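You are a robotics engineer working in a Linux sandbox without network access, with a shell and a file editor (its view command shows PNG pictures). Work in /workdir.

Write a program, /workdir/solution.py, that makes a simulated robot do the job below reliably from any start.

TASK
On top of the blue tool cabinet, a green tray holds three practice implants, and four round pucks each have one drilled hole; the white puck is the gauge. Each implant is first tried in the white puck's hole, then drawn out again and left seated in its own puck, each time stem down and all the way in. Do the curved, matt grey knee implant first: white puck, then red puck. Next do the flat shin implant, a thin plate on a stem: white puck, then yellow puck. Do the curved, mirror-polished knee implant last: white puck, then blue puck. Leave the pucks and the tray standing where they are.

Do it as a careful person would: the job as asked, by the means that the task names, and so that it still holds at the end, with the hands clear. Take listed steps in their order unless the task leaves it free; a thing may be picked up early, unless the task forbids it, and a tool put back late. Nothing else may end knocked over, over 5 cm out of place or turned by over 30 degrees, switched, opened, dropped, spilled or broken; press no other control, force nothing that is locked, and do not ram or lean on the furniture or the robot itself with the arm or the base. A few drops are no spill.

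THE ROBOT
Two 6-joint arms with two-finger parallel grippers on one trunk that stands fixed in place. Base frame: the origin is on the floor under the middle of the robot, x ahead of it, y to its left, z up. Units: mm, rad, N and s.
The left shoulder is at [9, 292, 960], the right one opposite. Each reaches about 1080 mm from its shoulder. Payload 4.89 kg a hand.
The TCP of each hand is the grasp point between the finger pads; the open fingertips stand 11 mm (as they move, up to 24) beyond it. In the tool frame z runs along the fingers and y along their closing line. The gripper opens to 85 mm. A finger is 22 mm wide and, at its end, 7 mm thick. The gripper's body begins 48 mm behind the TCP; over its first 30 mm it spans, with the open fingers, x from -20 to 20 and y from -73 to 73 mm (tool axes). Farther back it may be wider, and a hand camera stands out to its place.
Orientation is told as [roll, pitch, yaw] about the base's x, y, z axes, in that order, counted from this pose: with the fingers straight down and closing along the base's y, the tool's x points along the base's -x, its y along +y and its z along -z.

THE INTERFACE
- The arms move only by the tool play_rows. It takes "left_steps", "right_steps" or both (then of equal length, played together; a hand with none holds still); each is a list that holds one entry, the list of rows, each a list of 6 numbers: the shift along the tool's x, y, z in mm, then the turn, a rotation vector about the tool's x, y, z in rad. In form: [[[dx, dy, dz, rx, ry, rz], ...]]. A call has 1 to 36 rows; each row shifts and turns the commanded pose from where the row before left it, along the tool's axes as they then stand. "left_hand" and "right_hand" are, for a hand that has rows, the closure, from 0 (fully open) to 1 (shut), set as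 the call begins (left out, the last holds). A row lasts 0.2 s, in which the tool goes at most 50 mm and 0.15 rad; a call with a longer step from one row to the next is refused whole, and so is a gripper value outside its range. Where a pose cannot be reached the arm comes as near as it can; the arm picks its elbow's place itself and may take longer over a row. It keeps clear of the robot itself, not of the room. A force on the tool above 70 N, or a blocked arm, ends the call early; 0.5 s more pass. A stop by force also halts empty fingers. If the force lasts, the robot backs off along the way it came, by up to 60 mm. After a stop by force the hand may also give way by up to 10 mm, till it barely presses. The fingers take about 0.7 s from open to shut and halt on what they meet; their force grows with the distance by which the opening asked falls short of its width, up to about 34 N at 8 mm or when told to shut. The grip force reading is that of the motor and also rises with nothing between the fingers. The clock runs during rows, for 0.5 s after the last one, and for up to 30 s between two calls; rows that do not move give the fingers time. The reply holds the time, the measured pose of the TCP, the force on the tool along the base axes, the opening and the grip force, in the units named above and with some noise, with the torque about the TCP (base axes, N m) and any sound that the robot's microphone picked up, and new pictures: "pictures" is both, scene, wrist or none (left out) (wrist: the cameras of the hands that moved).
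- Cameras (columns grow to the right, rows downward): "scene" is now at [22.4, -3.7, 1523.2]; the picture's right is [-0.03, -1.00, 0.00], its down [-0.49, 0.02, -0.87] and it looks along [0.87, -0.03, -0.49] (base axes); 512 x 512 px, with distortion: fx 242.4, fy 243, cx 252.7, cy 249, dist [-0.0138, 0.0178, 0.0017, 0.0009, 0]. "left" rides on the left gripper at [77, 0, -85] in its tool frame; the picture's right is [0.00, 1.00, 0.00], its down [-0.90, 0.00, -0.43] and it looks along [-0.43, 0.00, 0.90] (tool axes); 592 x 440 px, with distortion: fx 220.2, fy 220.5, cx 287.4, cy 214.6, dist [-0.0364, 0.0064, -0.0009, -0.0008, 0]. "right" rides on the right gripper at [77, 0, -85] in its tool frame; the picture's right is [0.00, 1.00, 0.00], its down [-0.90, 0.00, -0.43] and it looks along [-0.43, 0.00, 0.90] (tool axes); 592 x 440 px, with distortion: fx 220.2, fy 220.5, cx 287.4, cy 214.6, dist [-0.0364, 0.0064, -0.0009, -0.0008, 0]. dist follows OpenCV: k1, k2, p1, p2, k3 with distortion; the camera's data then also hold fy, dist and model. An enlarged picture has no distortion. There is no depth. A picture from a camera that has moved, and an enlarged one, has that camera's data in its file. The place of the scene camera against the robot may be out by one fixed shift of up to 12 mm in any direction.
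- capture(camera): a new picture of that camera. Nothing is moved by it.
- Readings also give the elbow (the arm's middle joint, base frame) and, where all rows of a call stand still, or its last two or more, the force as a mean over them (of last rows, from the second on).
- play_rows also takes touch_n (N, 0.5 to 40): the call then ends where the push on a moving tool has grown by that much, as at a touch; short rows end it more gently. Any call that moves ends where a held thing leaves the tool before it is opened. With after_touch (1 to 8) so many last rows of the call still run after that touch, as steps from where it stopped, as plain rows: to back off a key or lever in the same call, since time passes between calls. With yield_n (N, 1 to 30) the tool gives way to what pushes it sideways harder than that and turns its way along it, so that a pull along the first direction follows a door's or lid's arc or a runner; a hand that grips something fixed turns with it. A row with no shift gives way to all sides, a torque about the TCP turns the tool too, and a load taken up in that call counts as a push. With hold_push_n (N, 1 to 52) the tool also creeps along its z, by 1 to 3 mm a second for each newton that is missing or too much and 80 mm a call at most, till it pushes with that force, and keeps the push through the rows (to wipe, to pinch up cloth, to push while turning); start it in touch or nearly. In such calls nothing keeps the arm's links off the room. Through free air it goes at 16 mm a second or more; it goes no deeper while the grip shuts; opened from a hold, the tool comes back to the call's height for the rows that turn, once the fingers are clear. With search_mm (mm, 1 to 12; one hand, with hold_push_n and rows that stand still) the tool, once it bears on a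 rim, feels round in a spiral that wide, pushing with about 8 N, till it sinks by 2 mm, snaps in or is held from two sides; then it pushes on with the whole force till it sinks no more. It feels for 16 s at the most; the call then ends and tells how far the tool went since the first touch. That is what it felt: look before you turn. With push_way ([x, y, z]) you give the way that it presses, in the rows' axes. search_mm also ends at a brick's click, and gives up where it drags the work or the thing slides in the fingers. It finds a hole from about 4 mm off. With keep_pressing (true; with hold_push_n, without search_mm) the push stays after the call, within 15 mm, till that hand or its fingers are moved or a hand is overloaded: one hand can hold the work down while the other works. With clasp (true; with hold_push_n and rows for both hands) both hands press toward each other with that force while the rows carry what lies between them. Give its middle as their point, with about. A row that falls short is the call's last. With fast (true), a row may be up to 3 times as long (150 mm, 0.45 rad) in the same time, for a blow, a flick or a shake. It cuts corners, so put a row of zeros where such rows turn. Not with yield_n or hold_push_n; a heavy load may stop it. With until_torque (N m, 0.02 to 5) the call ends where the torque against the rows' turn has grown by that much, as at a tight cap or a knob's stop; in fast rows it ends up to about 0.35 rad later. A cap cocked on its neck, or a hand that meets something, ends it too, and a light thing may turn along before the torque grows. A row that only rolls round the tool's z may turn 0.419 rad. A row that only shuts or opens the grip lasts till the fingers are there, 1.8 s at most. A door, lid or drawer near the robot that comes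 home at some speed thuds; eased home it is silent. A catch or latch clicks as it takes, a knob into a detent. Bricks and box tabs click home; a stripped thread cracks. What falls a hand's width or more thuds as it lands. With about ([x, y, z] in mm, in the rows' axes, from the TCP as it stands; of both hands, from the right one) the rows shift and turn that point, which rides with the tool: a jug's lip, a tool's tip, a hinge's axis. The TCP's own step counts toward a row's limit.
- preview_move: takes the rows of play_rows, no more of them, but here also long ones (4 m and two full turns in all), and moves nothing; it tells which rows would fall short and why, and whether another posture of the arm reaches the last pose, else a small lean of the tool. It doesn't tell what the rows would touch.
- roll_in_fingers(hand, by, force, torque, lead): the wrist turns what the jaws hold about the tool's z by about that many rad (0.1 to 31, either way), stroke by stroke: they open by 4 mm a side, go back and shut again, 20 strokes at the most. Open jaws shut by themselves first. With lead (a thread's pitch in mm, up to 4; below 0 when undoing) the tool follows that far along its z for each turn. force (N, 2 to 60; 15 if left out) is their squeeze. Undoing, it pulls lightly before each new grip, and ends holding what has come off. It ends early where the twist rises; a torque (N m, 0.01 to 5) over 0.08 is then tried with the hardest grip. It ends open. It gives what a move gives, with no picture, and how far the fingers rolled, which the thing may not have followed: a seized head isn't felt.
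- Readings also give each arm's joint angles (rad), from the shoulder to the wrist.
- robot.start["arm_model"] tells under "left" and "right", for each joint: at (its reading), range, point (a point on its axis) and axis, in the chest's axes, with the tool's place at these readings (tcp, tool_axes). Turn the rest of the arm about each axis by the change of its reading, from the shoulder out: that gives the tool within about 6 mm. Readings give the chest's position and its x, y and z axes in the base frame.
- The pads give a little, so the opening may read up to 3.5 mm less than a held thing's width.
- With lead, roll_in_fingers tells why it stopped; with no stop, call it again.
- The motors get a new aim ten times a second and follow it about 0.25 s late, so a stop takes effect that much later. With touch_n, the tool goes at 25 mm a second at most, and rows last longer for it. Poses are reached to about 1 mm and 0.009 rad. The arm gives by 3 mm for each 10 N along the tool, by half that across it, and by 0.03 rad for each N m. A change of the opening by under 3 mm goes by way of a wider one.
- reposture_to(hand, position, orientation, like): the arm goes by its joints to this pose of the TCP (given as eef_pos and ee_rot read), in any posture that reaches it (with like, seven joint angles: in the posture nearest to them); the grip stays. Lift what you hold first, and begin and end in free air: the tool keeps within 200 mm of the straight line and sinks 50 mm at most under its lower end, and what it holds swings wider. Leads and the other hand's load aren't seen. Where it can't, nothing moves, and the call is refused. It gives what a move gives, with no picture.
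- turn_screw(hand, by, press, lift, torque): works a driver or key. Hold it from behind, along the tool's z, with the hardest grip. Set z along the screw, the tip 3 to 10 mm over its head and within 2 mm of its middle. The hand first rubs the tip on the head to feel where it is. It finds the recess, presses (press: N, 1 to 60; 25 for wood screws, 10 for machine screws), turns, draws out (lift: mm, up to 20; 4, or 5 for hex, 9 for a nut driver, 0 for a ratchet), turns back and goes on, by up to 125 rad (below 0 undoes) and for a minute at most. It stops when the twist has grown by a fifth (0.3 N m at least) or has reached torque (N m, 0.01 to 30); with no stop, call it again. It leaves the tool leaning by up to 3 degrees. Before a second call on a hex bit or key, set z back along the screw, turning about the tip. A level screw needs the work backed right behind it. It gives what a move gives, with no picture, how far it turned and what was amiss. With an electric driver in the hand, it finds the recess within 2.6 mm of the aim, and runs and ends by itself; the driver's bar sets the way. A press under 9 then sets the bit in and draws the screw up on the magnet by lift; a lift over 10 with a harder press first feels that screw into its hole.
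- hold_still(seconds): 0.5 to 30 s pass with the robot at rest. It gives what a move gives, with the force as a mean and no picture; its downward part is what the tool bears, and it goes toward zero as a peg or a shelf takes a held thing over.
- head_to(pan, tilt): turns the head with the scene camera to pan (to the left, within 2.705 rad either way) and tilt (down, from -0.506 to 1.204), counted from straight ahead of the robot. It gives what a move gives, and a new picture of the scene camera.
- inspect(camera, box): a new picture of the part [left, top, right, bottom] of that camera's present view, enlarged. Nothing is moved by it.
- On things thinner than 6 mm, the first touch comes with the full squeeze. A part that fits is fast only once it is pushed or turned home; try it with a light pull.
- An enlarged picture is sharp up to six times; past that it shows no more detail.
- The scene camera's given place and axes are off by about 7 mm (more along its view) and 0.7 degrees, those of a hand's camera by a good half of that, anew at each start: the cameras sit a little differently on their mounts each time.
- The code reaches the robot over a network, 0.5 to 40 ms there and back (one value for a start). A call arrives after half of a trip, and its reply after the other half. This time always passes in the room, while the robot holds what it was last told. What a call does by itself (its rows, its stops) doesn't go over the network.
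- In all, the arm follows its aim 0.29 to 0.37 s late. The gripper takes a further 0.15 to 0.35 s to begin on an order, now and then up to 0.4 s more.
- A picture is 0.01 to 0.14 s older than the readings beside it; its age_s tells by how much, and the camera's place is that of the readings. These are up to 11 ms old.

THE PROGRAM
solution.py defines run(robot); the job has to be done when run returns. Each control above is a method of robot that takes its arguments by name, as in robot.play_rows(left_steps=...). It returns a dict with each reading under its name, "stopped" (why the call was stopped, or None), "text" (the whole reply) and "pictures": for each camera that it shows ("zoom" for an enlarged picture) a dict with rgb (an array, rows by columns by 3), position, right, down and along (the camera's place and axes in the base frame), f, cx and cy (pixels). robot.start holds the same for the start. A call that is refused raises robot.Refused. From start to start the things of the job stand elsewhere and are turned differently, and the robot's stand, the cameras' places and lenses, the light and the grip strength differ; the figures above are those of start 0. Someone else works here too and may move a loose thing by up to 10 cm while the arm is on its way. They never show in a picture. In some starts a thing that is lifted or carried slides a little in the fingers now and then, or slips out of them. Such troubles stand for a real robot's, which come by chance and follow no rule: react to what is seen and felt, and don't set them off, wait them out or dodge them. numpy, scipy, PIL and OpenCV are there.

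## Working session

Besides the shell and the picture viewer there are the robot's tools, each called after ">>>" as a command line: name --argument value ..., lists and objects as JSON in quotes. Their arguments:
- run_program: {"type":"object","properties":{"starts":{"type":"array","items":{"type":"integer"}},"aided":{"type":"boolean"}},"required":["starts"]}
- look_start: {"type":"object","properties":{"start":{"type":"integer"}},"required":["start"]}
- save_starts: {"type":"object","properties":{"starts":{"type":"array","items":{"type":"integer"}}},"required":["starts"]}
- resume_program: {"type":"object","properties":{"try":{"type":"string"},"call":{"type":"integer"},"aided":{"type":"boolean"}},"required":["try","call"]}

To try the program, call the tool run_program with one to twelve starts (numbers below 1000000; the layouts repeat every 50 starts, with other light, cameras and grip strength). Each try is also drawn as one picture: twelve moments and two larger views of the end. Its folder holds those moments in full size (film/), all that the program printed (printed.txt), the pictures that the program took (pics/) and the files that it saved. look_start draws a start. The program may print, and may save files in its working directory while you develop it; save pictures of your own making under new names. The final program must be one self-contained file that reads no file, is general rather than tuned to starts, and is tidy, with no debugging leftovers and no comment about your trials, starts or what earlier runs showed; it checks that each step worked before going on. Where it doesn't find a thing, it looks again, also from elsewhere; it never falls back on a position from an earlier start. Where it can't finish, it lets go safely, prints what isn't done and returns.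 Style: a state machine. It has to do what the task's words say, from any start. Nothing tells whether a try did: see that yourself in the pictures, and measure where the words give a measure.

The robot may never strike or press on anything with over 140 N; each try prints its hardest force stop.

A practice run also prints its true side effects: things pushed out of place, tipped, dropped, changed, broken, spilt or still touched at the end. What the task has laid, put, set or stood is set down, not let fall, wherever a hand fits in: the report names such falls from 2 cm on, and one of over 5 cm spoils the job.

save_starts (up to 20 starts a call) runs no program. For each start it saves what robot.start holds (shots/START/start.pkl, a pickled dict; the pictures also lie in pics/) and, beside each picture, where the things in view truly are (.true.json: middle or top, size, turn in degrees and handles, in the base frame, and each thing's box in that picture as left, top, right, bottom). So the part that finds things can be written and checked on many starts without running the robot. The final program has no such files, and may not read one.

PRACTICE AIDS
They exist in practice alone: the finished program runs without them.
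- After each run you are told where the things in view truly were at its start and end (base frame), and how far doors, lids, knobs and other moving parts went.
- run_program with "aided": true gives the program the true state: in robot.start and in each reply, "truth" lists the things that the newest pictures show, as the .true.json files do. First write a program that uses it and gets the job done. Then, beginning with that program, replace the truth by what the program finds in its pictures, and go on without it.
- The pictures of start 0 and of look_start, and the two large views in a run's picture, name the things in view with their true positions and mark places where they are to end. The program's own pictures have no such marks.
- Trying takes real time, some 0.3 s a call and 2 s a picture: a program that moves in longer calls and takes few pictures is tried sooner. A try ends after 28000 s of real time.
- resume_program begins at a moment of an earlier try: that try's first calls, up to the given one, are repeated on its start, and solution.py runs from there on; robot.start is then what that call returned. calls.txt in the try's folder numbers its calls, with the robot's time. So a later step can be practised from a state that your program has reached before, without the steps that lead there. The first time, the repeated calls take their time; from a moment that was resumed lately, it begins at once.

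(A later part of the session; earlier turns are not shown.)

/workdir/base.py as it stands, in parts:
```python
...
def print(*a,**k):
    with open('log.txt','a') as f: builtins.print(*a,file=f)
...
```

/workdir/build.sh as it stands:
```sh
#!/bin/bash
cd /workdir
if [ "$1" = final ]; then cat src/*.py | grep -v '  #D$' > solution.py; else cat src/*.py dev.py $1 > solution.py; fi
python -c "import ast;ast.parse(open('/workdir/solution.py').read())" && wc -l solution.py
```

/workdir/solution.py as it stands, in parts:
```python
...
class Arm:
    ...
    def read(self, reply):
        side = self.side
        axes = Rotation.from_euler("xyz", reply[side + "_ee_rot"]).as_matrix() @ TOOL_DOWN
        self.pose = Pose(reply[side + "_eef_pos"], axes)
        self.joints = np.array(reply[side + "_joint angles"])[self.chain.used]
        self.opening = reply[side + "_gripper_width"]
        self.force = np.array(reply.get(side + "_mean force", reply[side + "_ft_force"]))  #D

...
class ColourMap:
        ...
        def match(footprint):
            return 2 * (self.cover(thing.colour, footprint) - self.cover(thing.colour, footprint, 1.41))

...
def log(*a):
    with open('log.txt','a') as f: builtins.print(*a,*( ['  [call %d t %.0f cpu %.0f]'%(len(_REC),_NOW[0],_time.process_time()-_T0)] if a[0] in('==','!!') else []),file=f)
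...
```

>>> run_program --starts '[402,403,405,407,410,414,416,419,421,423,424,428]'

```text
start 402: the program ran to its end; ended at 431 s after 293 calls; force stops 0; side effects: none; picture: runs/026_start402/film.png
truly, at the start (base frame, mm): matt knee implant middle [629.0, -185.0, 1007.0], turned 90.0 degrees; white puck socket top [628.0, 191.0, 980.0], turned -9.0 degrees; red puck socket top [838.0, -149.0, 980.0], turned -21.0 degrees; flat shin implant middle [715.0, -100.0, 994.0], turned 90.0 degrees; yellow puck socket top [834.0, 82.0, 980.0], turned -6.0 degrees; polished knee implant middle [629.0, -15.0, 1007.0], turned 90.0 degrees; blue puck socket top [790.0, 245.0, 980.0], turned 127.0 degrees; carrier puck middle [628.0, 191.0, 983.0], turned -9.0 degrees; carrier puck middle [790.0, 245.0, 983.0], turned 127.0 degrees; top tool cabinet drawer middle [610.0, 50.0, 863.0], slid to 0.0 (shut 0.0, open 375.0); socket tray middle [671.0, -100.0, 977.0], turned 90.0 degrees
truly, at the end (base frame, mm): matt knee implant middle [839.0, -149.0, 1019.0], turned 120.0 degrees; white puck socket top [629.0, 192.0, 980.0], turned -9.0 degrees; red puck socket top [838.0, -149.0, 980.0], turned -22.0 degrees; flat shin implant middle [833.0, 81.0, 1006.0], turned -29.0 degrees; yellow puck socket top [834.0, 82.0, 980.0], turned -6.0 degrees; polished knee implant middle [790.0, 245.0, 1019.0], turned 80.0 degrees; blue puck socket top [790.0, 245.0, 980.0], turned 127.0 degrees; big spanner middle [480.0, -540.0, 885.0], turned -178.0 degrees
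truly, parts that move: top tool cabinet drawer slides from 0 (shut) to 375 (open) mm: 0 at the start, 0 to 0 on the way, 0 at the end; second tool cabinet drawer slides from 0 (shut) to 375 (open) mm: 0 at the start, 0 to 0 on the way, 0 at the end; third tool cabinet drawer slides from 0 (shut) to 375 (open) mm: 0 at the start, 0 to 0 on the way, 0 at the end; socket switch turns from -7 (shut) to 7 (open) degrees: -7 at the start, -7 to -7 on the way, -7 at the end; second socket switch turns from -7 (shut) to 7 (open) degrees: 7 at the start, 7 to 7 on the way, 7 at the end
The matt knee is seated in the white puck.
The matt knee is seated in the red puck.
carry: the shin has left the fingers
The shin is seated in the white puck.
The shin is seated in the yellow puck.
The polished knee is seated in the white puck.
The polished knee is seated in the blue puck.

start 403: the program ran to its end; ended at 260 s after 186 calls; force stops 0; side effects: none; picture: runs/026_start403/film.png
truly, at the start (base frame, mm): matt knee implant middle [578.0, -317.0, 1007.0], turned 90.0 degrees; white puck socket top [600.0, 48.0, 980.0], turned 90.0 degrees; red puck socket top [820.0, -252.0, 980.0], turned 90.0 degrees; flat shin implant middle [664.0, -232.0, 994.0], turned 90.0 degrees; yellow puck socket top [802.0, -69.0, 980.0], turned -122.0 degrees; polished knee implant middle [578.0, -147.0, 1007.0], turned 90.0 degrees; blue puck socket top [757.0, 67.0, 980.0], turned -88.0 degrees; socket tray middle [620.0, -232.0, 977.0], turned 90.0 degrees; carrier puck middle [600.0, 48.0, 983.0], turned 90.0 degrees
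truly, at the end (base frame, mm): matt knee implant middle [821.0, -250.0, 1019.0], turned 120.0 degrees; white puck socket top [600.0, 48.0, 980.0], turned 90.0 degrees; red puck socket top [820.0, -251.0, 980.0], turned 90.0 degrees; flat shin implant middle [803.0, -70.0, 1006.0], turned 41.0 degrees; yellow puck socket top [802.0, -69.0, 980.0], turned -122.0 degrees; polished knee implant middle [756.0, 67.0, 1019.0], turned 120.0 degrees; blue puck socket top [757.0, 67.0, 980.0], turned -88.0 degrees
truly, parts that move: top tool cabinet drawer slides from 0 (shut) to 375 (open) mm: 0 at the start, 0 to 0 on the way, 0 at the end; second tool cabinet drawer slides from 0 (shut) to 375 (open) mm: 0 at the start, 0 to 0 on the way, 0 at the end; third tool cabinet drawer slides from 0 (shut) to 375 (open) mm: 0 at the start, 0 to 0 on the way, 0 at the end; socket switch turns from -7 (shut) to 7 (open) degrees: -7 at the start, -7 to -7 on the way, -7 at the end; second socket switch turns from -7 (shut) to 7 (open) degrees: 7 at the start, 7 to 7 on the way, 7 at the end
The matt knee is seated in the white puck.
The matt knee is seated in the red puck.
The shin is seated in the white puck.
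The shin is seated in the yellow puck.
The polished knee is seated in the white puck.
The polished knee is seated in the blue puck.

start 405: the program ran to its end; ended at 291 s after 206 calls; force stops 0; side effects: none; picture: runs/026_start405/film.png
truly, at the start (base frame, mm): matt knee implant middle [628.0, -191.0, 1007.0], turned 90.0 degrees; white puck socket top [587.0, 186.0, 980.0], turned 1.0 degrees; red puck socket top [890.0, -61.0, 980.0], turned -145.0 degrees; flat shin implant middle [714.0, -106.0, 994.0], turned 90.0 degrees; yellow puck socket top [860.0, 74.0, 980.0], turned 90.0 degrees; polished knee implant middle [628.0, -21.0, 1007.0], turned 90.0 degrees; blue puck socket top [840.0, 205.0, 980.0], turned -165.0 degrees; carrier puck middle [587.0, 186.0, 983.0], turned 1.0 degrees; socket tray middle [670.0, -106.0, 977.0], turned 90.0 degrees
truly, at the end (base frame, mm): matt knee implant middle [891.0, -60.0, 1019.0], turned 120.0 degrees; white puck socket top [587.0, 186.0, 980.0], turned 1.0 degrees; red puck socket top [890.0, -61.0, 980.0], turned -145.0 degrees; flat shin implant middle [860.0, 73.0, 1006.0], turned 30.0 degrees; yellow puck socket top [860.0, 74.0, 980.0], turned 90.0 degrees; polished knee implant middle [842.0, 204.0, 1019.0], turned 80.0 degrees; blue puck socket top [840.0, 205.0, 980.0], turned -165.0 degrees
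truly, parts that move: top tool cabinet drawer slides from 0 (shut) to 375 (open) mm: 0 at the start, 0 to 0 on the way, 0 at the end; second tool cabinet drawer slides from 0 (shut) to 375 (open) mm: 0 at the start, 0 to 0 on the way, 0 at the end; third tool cabinet drawer slides from 0 (shut) to 375 (open) mm: 0 at the start, 0 to 0 on the way, 0 at the end; socket switch turns from -7 (shut) to 7 (open) degrees: -7 at the start, -7 to -7 on the way, -7 at the end; second socket switch turns from -7 (shut) to 7 (open) degrees: 7 at the start, 7 to 7 on the way, 7 at the end
The matt knee is seated in the white puck.
The matt knee is seated in the red puck.
The shin is seated in the white puck.
The shin is seated in the yellow puck.
The polished knee is seated in the white puck.
The polished knee is seated in the blue puck.

start 407: the program ran to its end; ended at 270 s after 193 calls; force stops 0; side effects: none; picture: runs/026_start407/film.png
truly, at the start (base frame, mm): matt knee implant middle [578.0, -311.0, 1007.0], turned 90.0 degrees; white puck socket top [627.0, 11.0, 980.0], turned 120.0 degrees; red puck socket top [778.0, -269.0, 980.0], turned -168.0 degrees; flat shin implant middle [664.0, -226.0, 994.0], turned 90.0 degrees; yellow puck socket top [798.0, -115.0, 980.0], turned 51.0 degrees; polished knee implant middle [578.0, -141.0, 1007.0], turned 90.0 degrees; blue puck socket top [730.0, 193.0, 980.0], turned -74.0 degrees; socket tray middle [620.0, -226.0, 977.0], turned 90.0 degrees; carrier puck middle [778.0, -269.0, 983.0], turned -168.0 degrees; carrier puck middle [627.0, 11.0, 983.0], turned 120.0 degrees; carrier puck middle [798.0, -115.0, 983.0], turned 51.0 degrees; socket switch middle [936.0, -435.0, 1217.0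], turned to -7.0 degrees (shut -7.0, open 7.0); second socket switch middle [936.0, -464.0, 1217.0], turned to 7.0 degrees (shut -7.0, open 7.0); big spanner middle [480.0, -640.0, 885.0], turned -178.0 degrees
truly, at the end (base frame, mm): matt knee implant middle [779.0, -268.0, 1019.0], turned 110.0 degrees; white puck socket top [625.0, 11.0, 980.0], turned 120.0 degrees; red puck socket top [778.0, -269.0, 980.0], turned -168.0 degrees; flat shin implant middle [799.0, -116.0, 1006.0], turned 41.0 degrees; yellow puck socket top [798.0, -115.0, 980.0], turned 51.0 degrees; polished knee implant middle [730.0, 194.0, 1019.0], turned 90.0 degrees; blue puck socket top [730.0, 194.0, 980.0], turned -74.0 degrees
truly, parts that move: socket switch turns from -7 (shut) to 7 (open) degrees: -7 at the start, -7 to -7 on the way, -7 at the end; second socket switch turns from -7 (shut) to 7 (open) degrees: 7 at the start, 7 to 7 on the way, 7 at the end; top tool cabinet drawer slides from 0 (shut) to 375 (open) mm: 0 at the start, 0 to 0 on the way, 0 at the end; second tool cabinet drawer slides from 0 (shut) to 375 (open) mm: 0 at the start, 0 to 0 on the way, 0 at the end; third tool cabinet drawer slides from 0 (shut) to 375 (open) mm: 0 at the start, 0 to 0 on the way, 0 at the end
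The matt knee is seated in the white puck.
The matt knee is seated in the red puck.
The shin is seated in the white puck.
The shin is seated in the yellow puck.
The polished knee is seated in the white puck.
The polished knee is seated in the blue puck.

start 410: the program ran to its end; ended at 397 s after 248 calls; force stops 0; side effects: none; picture: runs/026_start410/film.png
truly, at the start (base frame, mm): matt knee implant middle [578.0, -271.0, 1007.0], turned 90.0 degrees; white puck socket top [635.0, 90.0, 980.0], turned 81.0 degrees; red puck socket top [848.0, -183.0, 980.0], turned 31.0 degrees; flat shin implant middle [664.0, -186.0, 994.0], turned 90.0 degrees; yellow puck socket top [819.0, -50.0, 980.0], turned 11.0 degrees; polished knee implant middle [578.0, -101.0, 1007.0], turned 90.0 degrees; blue puck socket top [713.0, 220.0, 980.0], turned -89.0 degrees; carrier puck middle [635.0, 90.0, 983.0], turned 81.0 degrees; socket tray middle [620.0, -186.0, 977.0], turned 90.0 degrees; carrier puck middle [713.0, 220.0, 983.0], turned -89.0 degrees; top tool cabinet drawer middle [610.0, 0.0, 863.0], slid to 0.0 (shut 0.0, open 375.0); carrier puck middle [848.0, -183.0, 983.0], turned 31.0 degrees; carrier puck middle [819.0, -50.0, 983.0], turned 11.0 degrees
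truly, at the end (base frame, mm): matt knee implant middle [849.0, -183.0, 1019.0], turned 120.0 degrees; white puck socket top [635.0, 89.0, 980.0], turned 81.0 degrees; red puck socket top [848.0, -183.0, 980.0], turned 31.0 degrees; flat shin implant middle [817.0, -51.0, 1006.0], turned -38.0 degrees; yellow puck socket top [819.0, -50.0, 980.0], turned 11.0 degrees; polished knee implant middle [714.0, 220.0, 1019.0], turned 90.0 degrees; blue puck socket top [713.0, 220.0, 980.0], turned -89.0 degrees; big spanner middle [480.0, -590.0, 885.0], turned -178.0 degrees
truly, parts that move: top tool cabinet drawer slides from 0 (shut) to 375 (open) mm: 0 at the start, 0 to 0 on the way, 0 at the end; second tool cabinet drawer slides from 0 (shut) to 375 (open) mm: 0 at the start, 0 to 0 on the way, 0 at the end; third tool cabinet drawer slides from 0 (shut) to 375 (open) mm: 0 at the start, 0 to 0 on the way, 0 at the end; socket switch turns from -7 (shut) to 7 (open) degrees: -7 at the start, -7 to -7 on the way, -7 at the end; second socket switch turns from -7 (shut) to 7 (open) degrees: 7 at the start, 7 to 7 on the way, 7 at the end
The matt knee is seated in the white puck.
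The matt knee is seated in the red puck.
carry: the shin has left the fingers
The shin is seated in the white puck.
The shin is seated in the yellow puck.
The polished knee is seated in the white puck.
The polished knee is seated in the blue puck.

start 414: the program ran to its end; ended at 271 s after 189 calls; force stops 0; side effects: none; picture: runs/026_start414/film.png
truly, at the start (base frame, mm): matt knee implant middle [595.0, -285.0, 1007.0], turned 90.0 degrees; white puck socket top [594.0, 109.0, 980.0], turned -59.0 degrees; red puck socket top [837.0, -220.0, 980.0], turned 90.0 degrees; flat shin implant middle [681.0, -200.0, 994.0], turned 90.0 degrees; yellow puck socket top [823.0, -32.0, 980.0], turned 24.0 degrees; polished knee implant middle [595.0, -115.0, 1007.0], turned 90.0 degrees; blue puck socket top [794.0, 137.0, 980.0], turned -94.0 degrees; socket tray middle [637.0, -200.0, 977.0], turned 90.0 degrees; carrier puck middle [594.0, 109.0, 983.0], turned -59.0 degrees; top tool cabinet drawer middle [560.0, -50.0, 863.0], slid to 0.0 (shut 0.0, open 375.0)
truly, at the end (base frame, mm): matt knee implant middle [838.0, -219.0, 1019.0], turned 120.0 degrees; white puck socket top [594.0, 109.0, 980.0], turned -59.0 degrees; red puck socket top [837.0, -220.0, 980.0], turned 90.0 degrees; flat shin implant middle [824.0, -33.0, 1006.0], turned 31.0 degrees; yellow puck socket top [823.0, -32.0, 980.0], turned 24.0 degrees; polished knee implant middle [796.0, 137.0, 1019.0], turned 80.0 degrees; blue puck socket top [794.0, 137.0, 980.0], turned -94.0 degrees
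truly, parts that move: top tool cabinet drawer slides from 0 (shut) to 375 (open) mm: 0 at the start, 0 to 0 on the way, 0 at the end; second tool cabinet drawer slides from 0 (shut) to 375 (open) mm: 0 at the start, 0 to 0 on the way, 0 at the end; third tool cabinet drawer slides from 0 (shut) to 375 (open) mm: 0 at the start, 0 to 0 on the way, 0 at the end; socket switch turns from -7 (shut) to 7 (open) degrees: -7 at the start, -7 to -7 on the way, -7 at the end; second socket switch turns from -7 (shut) to 7 (open) degrees: 7 at the start, 7 to 7 on the way, 7 at the end
The matt knee is seated in the white puck.
The matt knee is seated in the red puck.
The shin is seated in the white puck.
The shin is seated in the yellow puck.
The polished knee is seated in the white puck.
The polished knee is seated in the blue puck.

start 416: the program ran to its end; ended at 280 s after 205 calls; force stops 0; side effects: none; picture: runs/026_start416/film.png
truly, at the start (base frame, mm): matt knee implant middle [528.0, -241.0, 1007.0], turned 90.0 degrees; white puck socket top [584.0, 138.0, 980.0], turned 8.0 degrees; red puck socket top [783.0, -213.0, 980.0], turned -142.0 degrees; flat shin implant middle [614.0, -156.0, 994.0], turned 90.0 degrees; yellow puck socket top [775.0, -23.0, 980.0], turned -150.0 degrees; polished knee implant middle [528.0, -71.0, 1007.0], turned 90.0 degrees; blue puck socket top [729.0, 161.0, 980.0], turned -24.0 degrees; carrier puck middle [584.0, 138.0, 983.0], turned 8.0 degrees; socket tray middle [570.0, -156.0, 977.0], turned 90.0 degrees; carrier puck middle [783.0, -213.0, 983.0], turned -142.0 degrees; carrier puck middle [729.0, 161.0, 983.0], turned -24.0 degrees; top tool cabinet drawer middle [560.0, -50.0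, 863.0], slid to 0.0 (shut 0.0, open 375.0); carrier puck middle [775.0, -23.0, 983.0], turned -150.0 degrees
truly, at the end (base frame, mm): matt knee implant middle [785.0, -212.0, 1019.0], turned 120.0 degrees; white puck socket top [582.0, 139.0, 980.0], turned 8.0 degrees; red puck socket top [783.0, -213.0, 980.0], turned -142.0 degrees; flat shin implant middle [776.0, -21.0, 1006.0], turned 140.0 degrees; yellow puck socket top [775.0, -23.0, 980.0], turned -150.0 degrees; polished knee implant middle [729.0, 161.0, 1019.0], turned 80.0 degrees; blue puck socket top [729.0, 161.0, 980.0], turned -24.0 degrees; big spanner middle [430.0, -640.0, 885.0], turned -178.0 degrees
truly, parts that move: top tool cabinet drawer slides from 0 (shut) to 375 (open) mm: 0 at the start, 0 to 0 on the way, 0 at the end; second tool cabinet drawer slides from 0 (shut) to 375 (open) mm: 0 at the start, 0 to 0 on the way, 0 at the end; third tool cabinet drawer slides from 0 (shut) to 375 (open) mm: 0 at the start, 0 to 0 on the way, 0 at the end; socket switch turns from -7 (shut) to 7 (open) degrees: -7 at the start, -7 to -7 on the way, -7 at the end; second socket switch turns from -7 (shut) to 7 (open) degrees: 7 at the start, 7 to 7 on the way, 7 at the end
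The matt knee is seated in the white puck.
The matt knee is seated in the red puck.
The shin is seated in the white puck.
The shin is seated in the yellow puck.
The polished knee is seated in the white puck.
The polished knee is seated in the blue puck.

start 419: the program ran to its end; ended at 277 s after 208 calls; force stops 0; side effects: none; picture: runs/026_start419/film.png
truly, at the start (base frame, mm): matt knee implant middle [628.0, -279.0, 1007.0], turned 90.0 degrees; white puck socket top [684.0, 108.0, 980.0], turned -115.0 degrees; red puck socket top [858.0, -238.0, 980.0], turned 98.0 degrees; flat shin implant middle [714.0, -194.0, 994.0], turned 90.0 degrees; yellow puck socket top [860.0, -14.0, 980.0], turned 90.0 degrees; polished knee implant middle [628.0, -109.0, 1007.0], turned 90.0 degrees; blue puck socket top [782.0, 278.0, 980.0], turned 49.0 degrees; carrier puck middle [684.0, 108.0, 983.0], turned -115.0 degrees; carrier puck middle [782.0, 278.0, 983.0], turned 49.0 degrees; top tool cabinet drawer middle [660.0, 0.0, 863.0], slid to 0.0 (shut 0.0, open 375.0)
truly, at the end (base frame, mm): matt knee implant middle [857.0, -239.0, 1019.0], turned 120.0 degrees; white puck socket top [684.0, 109.0, 980.0], turned -115.0 degrees; red puck socket top [858.0, -238.0, 980.0], turned 98.0 degrees; flat shin implant middle [860.0, -16.0, 1006.0], turned 31.0 degrees; yellow puck socket top [859.0, -15.0, 980.0], turned 90.0 degrees; polished knee implant middle [782.0, 278.0, 1019.0], turned 89.0 degrees; blue puck socket top [782.0, 278.0, 980.0], turned 49.0 degrees
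truly, parts that move: top tool cabinet drawer slides from 0 (shut) to 375 (open) mm: 0 at the start, 0 to 0 on the way, 0 at the end; second tool cabinet drawer slides from 0 (shut) to 375 (open) mm: 0 at the start, 0 to 0 on the way, 0 at the end; third tool cabinet drawer slides from 0 (shut) to 375 (open) mm: 0 at the start, 0 to 0 on the way, 0 at the end; socket switch turns from -7 (shut) to 7 (open) degrees: -7 at the start, -7 to -7 on the way, -7 at the end
The matt knee is seated in the white puck.
The matt knee is seated in the red puck.
The shin is seated in the white puck.
The shin is seated in the yellow puck.
The polished knee is seated in the white puck.
The polished knee is seated in the blue puck.

start 421: the program ran to its end; ended at 302 s after 206 calls; force stops 0; side effects: none; picture: runs/026_start421/film.png
truly, at the start (base frame, mm): matt knee implant middle [621.0, -235.0, 1007.0], turned 90.0 degrees; white puck socket top [586.0, 144.0, 980.0], turned 171.0 degrees; red puck socket top [855.0, -189.0, 980.0], turned -102.0 degrees; flat shin implant middle [707.0, -150.0, 994.0], turned 90.0 degrees; yellow puck socket top [855.0, -48.0, 980.0], turned 103.0 degrees; polished knee implant middle [621.0, -65.0, 1007.0], turned 90.0 degrees; blue puck socket top [832.0, 231.0, 980.0], turned -111.0 degrees; carrier puck middle [586.0, 144.0, 983.0], turned 171.0 degrees; socket tray middle [663.0, -150.0, 977.0], turned 90.0 degrees
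truly, at the end (base frame, mm): matt knee implant middle [857.0, -188.0, 1019.0], turned 120.0 degrees; white puck socket top [586.0, 144.0, 980.0], turned 171.0 degrees; red puck socket top [855.0, -189.0, 980.0], turned -102.0 degrees; flat shin implant middle [856.0, -50.0, 1006.0], turned 42.0 degrees; yellow puck socket top [855.0, -48.0, 980.0], turned 103.0 degrees; polished knee implant middle [832.0, 231.0, 1019.0], turned 80.0 degrees; blue puck socket top [832.0, 231.0, 980.0], turned -111.0 degrees; big spanner middle [480.0, -590.0, 885.0], turned -178.0 degrees
truly, parts that move: top tool cabinet drawer slides from 0 (shut) to 375 (open) mm: 0 at the start, 0 to 0 on the way, 0 at the end; second tool cabinet drawer slides from 0 (shut) to 375 (open) mm: 0 at the start, 0 to 0 on the way, 0 at the end; third tool cabinet drawer slides from 0 (shut) to 375 (open) mm: 0 at the start, 0 to 0 on the way, 0 at the end; socket switch turns from -7 (shut) to 7 (open) degrees: -7 at the start, -7 to -7 on the way, -7 at the end; second socket switch turns from -7 (shut) to 7 (open) degrees: 7 at the start, 7 to 7 on the way, 7 at the end
The matt knee is seated in the white puck.
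The matt knee is seated in the red puck.
The shin is seated in the white puck.
The shin is seated in the yellow puck.
The polished knee is seated in the white puck.
The polished knee is seated in the blue puck.

start 423: the program ran to its end; ended at 290 s after 212 calls; force stops 0; side effects: none; picture: runs/026_start423/film.png
truly, at the start (base frame, mm): matt knee implant middle [645.0, -235.0, 1007.0], turned 90.0 degrees; white puck socket top [643.0, 134.0, 980.0], turned 75.0 degrees; red puck socket top [885.0, -203.0, 980.0], turned -43.0 degrees; flat shin implant middle [731.0, -150.0, 994.0], turned 90.0 degrees; yellow puck socket top [881.0, -6.0, 980.0], turned -97.0 degrees; polished knee implant middle [645.0, -65.0, 1007.0], turned 90.0 degrees; blue puck socket top [857.0, 253.0, 980.0], turned 13.0 degrees; carrier puck middle [643.0, 134.0, 983.0], turned 75.0 degrees; socket tray middle [687.0, -150.0, 977.0], turned 90.0 degrees; top tool cabinet drawer middle [610.0, 0.0, 863.0], slid to 0.0 (shut 0.0, open 375.0)
truly, at the end (base frame, mm): matt knee implant middle [887.0, -202.0, 1019.0], turned 110.0 degrees; white puck socket top [641.0, 135.0, 980.0], turned 75.0 degrees; red puck socket top [885.0, -203.0, 980.0], turned -43.0 degrees; flat shin implant middle [882.0, -6.0, 1006.0], turned 41.0 degrees; yellow puck socket top [881.0, -5.0, 980.0], turned -97.0 degrees; polished knee implant middle [858.0, 252.0, 1019.0], turned 80.0 degrees; blue puck socket top [857.0, 253.0, 980.0], turned 13.0 degrees; big spanner middle [480.0, -590.0, 885.0], turned -178.0 degrees
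truly, parts that move: top tool cabinet drawer slides from 0 (shut) to 375 (open) mm: 0 at the start, 0 to 0 on the way, 0 at the end; second tool cabinet drawer slides from 0 (shut) to 375 (open) mm: 0 at the start, 0 to 0 on the way, 0 at the end; third tool cabinet drawer slides from 0 (shut) to 375 (open) mm: 0 at the start, 0 to 0 on the way, 0 at the end; socket switch turns from -7 (shut) to 7 (open) degrees: -7 at the start, -7 to -7 on the way, -7 at the end; second socket switch turns from -7 (shut) to 7 (open) degrees: 7 at the start, 7 to 7 on the way, 7 at the end
The matt knee is seated in the white puck.
The matt knee is seated in the red puck.
The shin is seated in the white puck.
The shin is seated in the yellow puck.
The polished knee is seated in the white puck.
The polished knee is seated in the blue puck.

start 424: the program ran to its end; ended at 305 s after 229 calls; force stops 0; side effects: none; picture: runs/026_start424/film.png
truly, at the start (base frame, mm): matt knee implant middle [550.0, -185.0, 1007.0], turned 90.0 degrees; white puck socket top [540.0, 207.0, 980.0], turned 110.0 degrees; red puck socket top [849.0, -126.0, 980.0], turned -120.0 degrees; flat shin implant middle [636.0, -100.0, 994.0], turned 90.0 degrees; yellow puck socket top [764.0, 105.0, 980.0], turned -174.0 degrees; polished knee implant middle [550.0, -15.0, 1007.0], turned 90.0 degrees; blue puck socket top [673.0, 305.0, 980.0], turned -83.0 degrees; socket tray middle [592.0, -100.0, 977.0], turned 90.0 degrees; carrier puck middle [540.0, 207.0, 983.0], turned 110.0 degrees
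truly, at the end (base frame, mm): matt knee implant middle [850.0, -125.0, 1019.0], turned 110.0 degrees; white puck socket top [539.0, 209.0, 980.0], turned 110.0 degrees; red puck socket top [849.0, -126.0, 980.0], turned -120.0 degrees; flat shin implant middle [765.0, 107.0, 1006.0], turned 142.0 degrees; yellow puck socket top [764.0, 105.0, 980.0], turned -174.0 degrees; polished knee implant middle [675.0, 305.0, 1019.0], turned 80.0 degrees; blue puck socket top [673.0, 305.0, 980.0], turned -83.0 degrees; big spanner middle [480.0, -540.0, 885.0], turned -178.0 degrees
truly, parts that move: top tool cabinet drawer slides from 0 (shut) to 375 (open) mm: 0 at the start, 0 to 0 on the way, 0 at the end; second tool cabinet drawer slides from 0 (shut) to 375 (open) mm: 0 at the start, 0 to 0 on the way, 0 at the end; third tool cabinet drawer slides from 0 (shut) to 375 (open) mm: 0 at the start, 0 to 0 on the way, 0 at the end; socket switch turns from -7 (shut) to 7 (open) degrees: -7 at the start, -7 to -7 on the way, -7 at the end; second socket switch turns from -7 (shut) to 7 (open) degrees: 7 at the start, 7 to 7 on the way, 7 at the end
The matt knee is seated in the white puck.
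The matt knee is seated in the red puck.
The shin is seated in the white puck.
The shin is seated in the yellow puck.
The polished knee is seated in the white puck.
The polished knee is seated in the blue puck.

start 428: the program ran to its end; ended at 270 s after 197 calls; force stops 0; side effects: none; picture: runs/026_start428/film.png
truly, at the start (base frame, mm): matt knee implant middle [496.0, -235.0, 1007.0], turned 90.0 degrees; white puck socket top [520.0, 104.0, 980.0], turned -124.0 degrees; red puck socket top [738.0, -170.0, 980.0], turned 90.0 degrees; flat shin implant middle [582.0, -150.0, 994.0], turned 90.0 degrees; yellow puck socket top [746.0, -38.0, 980.0], turned 71.0 degrees; polished knee implant middle [496.0, -65.0, 1007.0], turned 90.0 degrees; blue puck socket top [687.0, 143.0, 980.0], turned 92.0 degrees; socket tray middle [538.0, -150.0, 977.0], turned 90.0 degrees; carrier puck middle [520.0, 104.0, 983.0], turned -124.0 degrees; carrier puck middle [738.0, -170.0, 983.0], turned 90.0 degrees; socket switch middle [886.0, -385.0, 1217.0], turned to -7.0 degrees (shut -7.0, open 7.0); carrier puck middle [687.0, 143.0, 983.0], turned 92.0 degrees; carrier puck middle [746.0, -38.0, 983.0], turned 71.0 degrees
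truly, at the end (base frame, mm): matt knee implant middle [738.0, -170.0, 1019.0], turned 120.0 degrees; white puck socket top [520.0, 104.0, 980.0], turned -124.0 degrees; red puck socket top [738.0, -170.0, 980.0], turned 90.0 degrees; flat shin implant middle [748.0, -39.0, 1006.0], turned 41.0 degrees; yellow puck socket top [746.0, -38.0, 980.0], turned 71.0 degrees; polished knee implant middle [686.0, 143.0, 1019.0], turned 130.0 degrees; blue puck socket top [687.0, 143.0, 980.0], turned 92.0 degrees; big spanner middle [430.0, -590.0, 885.0], turned -178.0 degrees
truly, parts that move: socket switch turns from -7 (shut) to 7 (open) degrees: -7 at the start, -7 to -7 on the way, -7 at the end; top tool cabinet drawer slides from 0 (shut) to 375 (open) mm: 0 at the start, 0 to 0 on the way, 0 at the end; second tool cabinet drawer slides from 0 (shut) to 375 (open) mm: 0 at the start, 0 to 0 on the way, 0 at the end; third tool cabinet drawer slides from 0 (shut) to 375 (open) mm: 0 at the start, 0 to 0 on the way, 0 at the end; second socket switch turns from -7 (shut) to 7 (open) degrees: 7 at the start, 7 to 7 on the way, 7 at the end
The matt knee is seated in the white puck.
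The matt knee is seated in the red puck.
The shin is seated in the white puck.
The shin is seated in the yellow puck.
The polished knee is seated in the white puck.
The polished knee is seated in the blue puck.
```

```bash
cd /workdir && python - <<'EOF'
import glob,re,numpy as np
Z=[];T=[]
for f in glob.glob('/workdir/runs/026*/log.txt'):
    for l in open(f):
        if l.startswith('=='): st=l
        m=re.match(r'\s+resting \S+ \[(.*?)\]',l)
        if m and 'release' in st and 'white' in st: Z.append(float(m[1].split()[2])-980)
    T.append(open(f).read().count('inserted')-6)
print(len(Z),'tip over hole floor in the white puck: min %.1f median %.1f max %.1f'%(min(Z),np.median(Z),max(Z)),'rim touches per run',T)
EOF
./build.sh final && cp solution.py sol_v7_final.py && md5sum solution.py
```

```text
36 tip over hole floor in the white puck: min -0.8 median 0.1 max 1.1 rim touches per run [0, 2, 0, 4, 2, 1, 2, 3, 1, 2, 5, 2]
1757 solution.py
08679741e54ff348256b40866d3e41ba  solution.py
```

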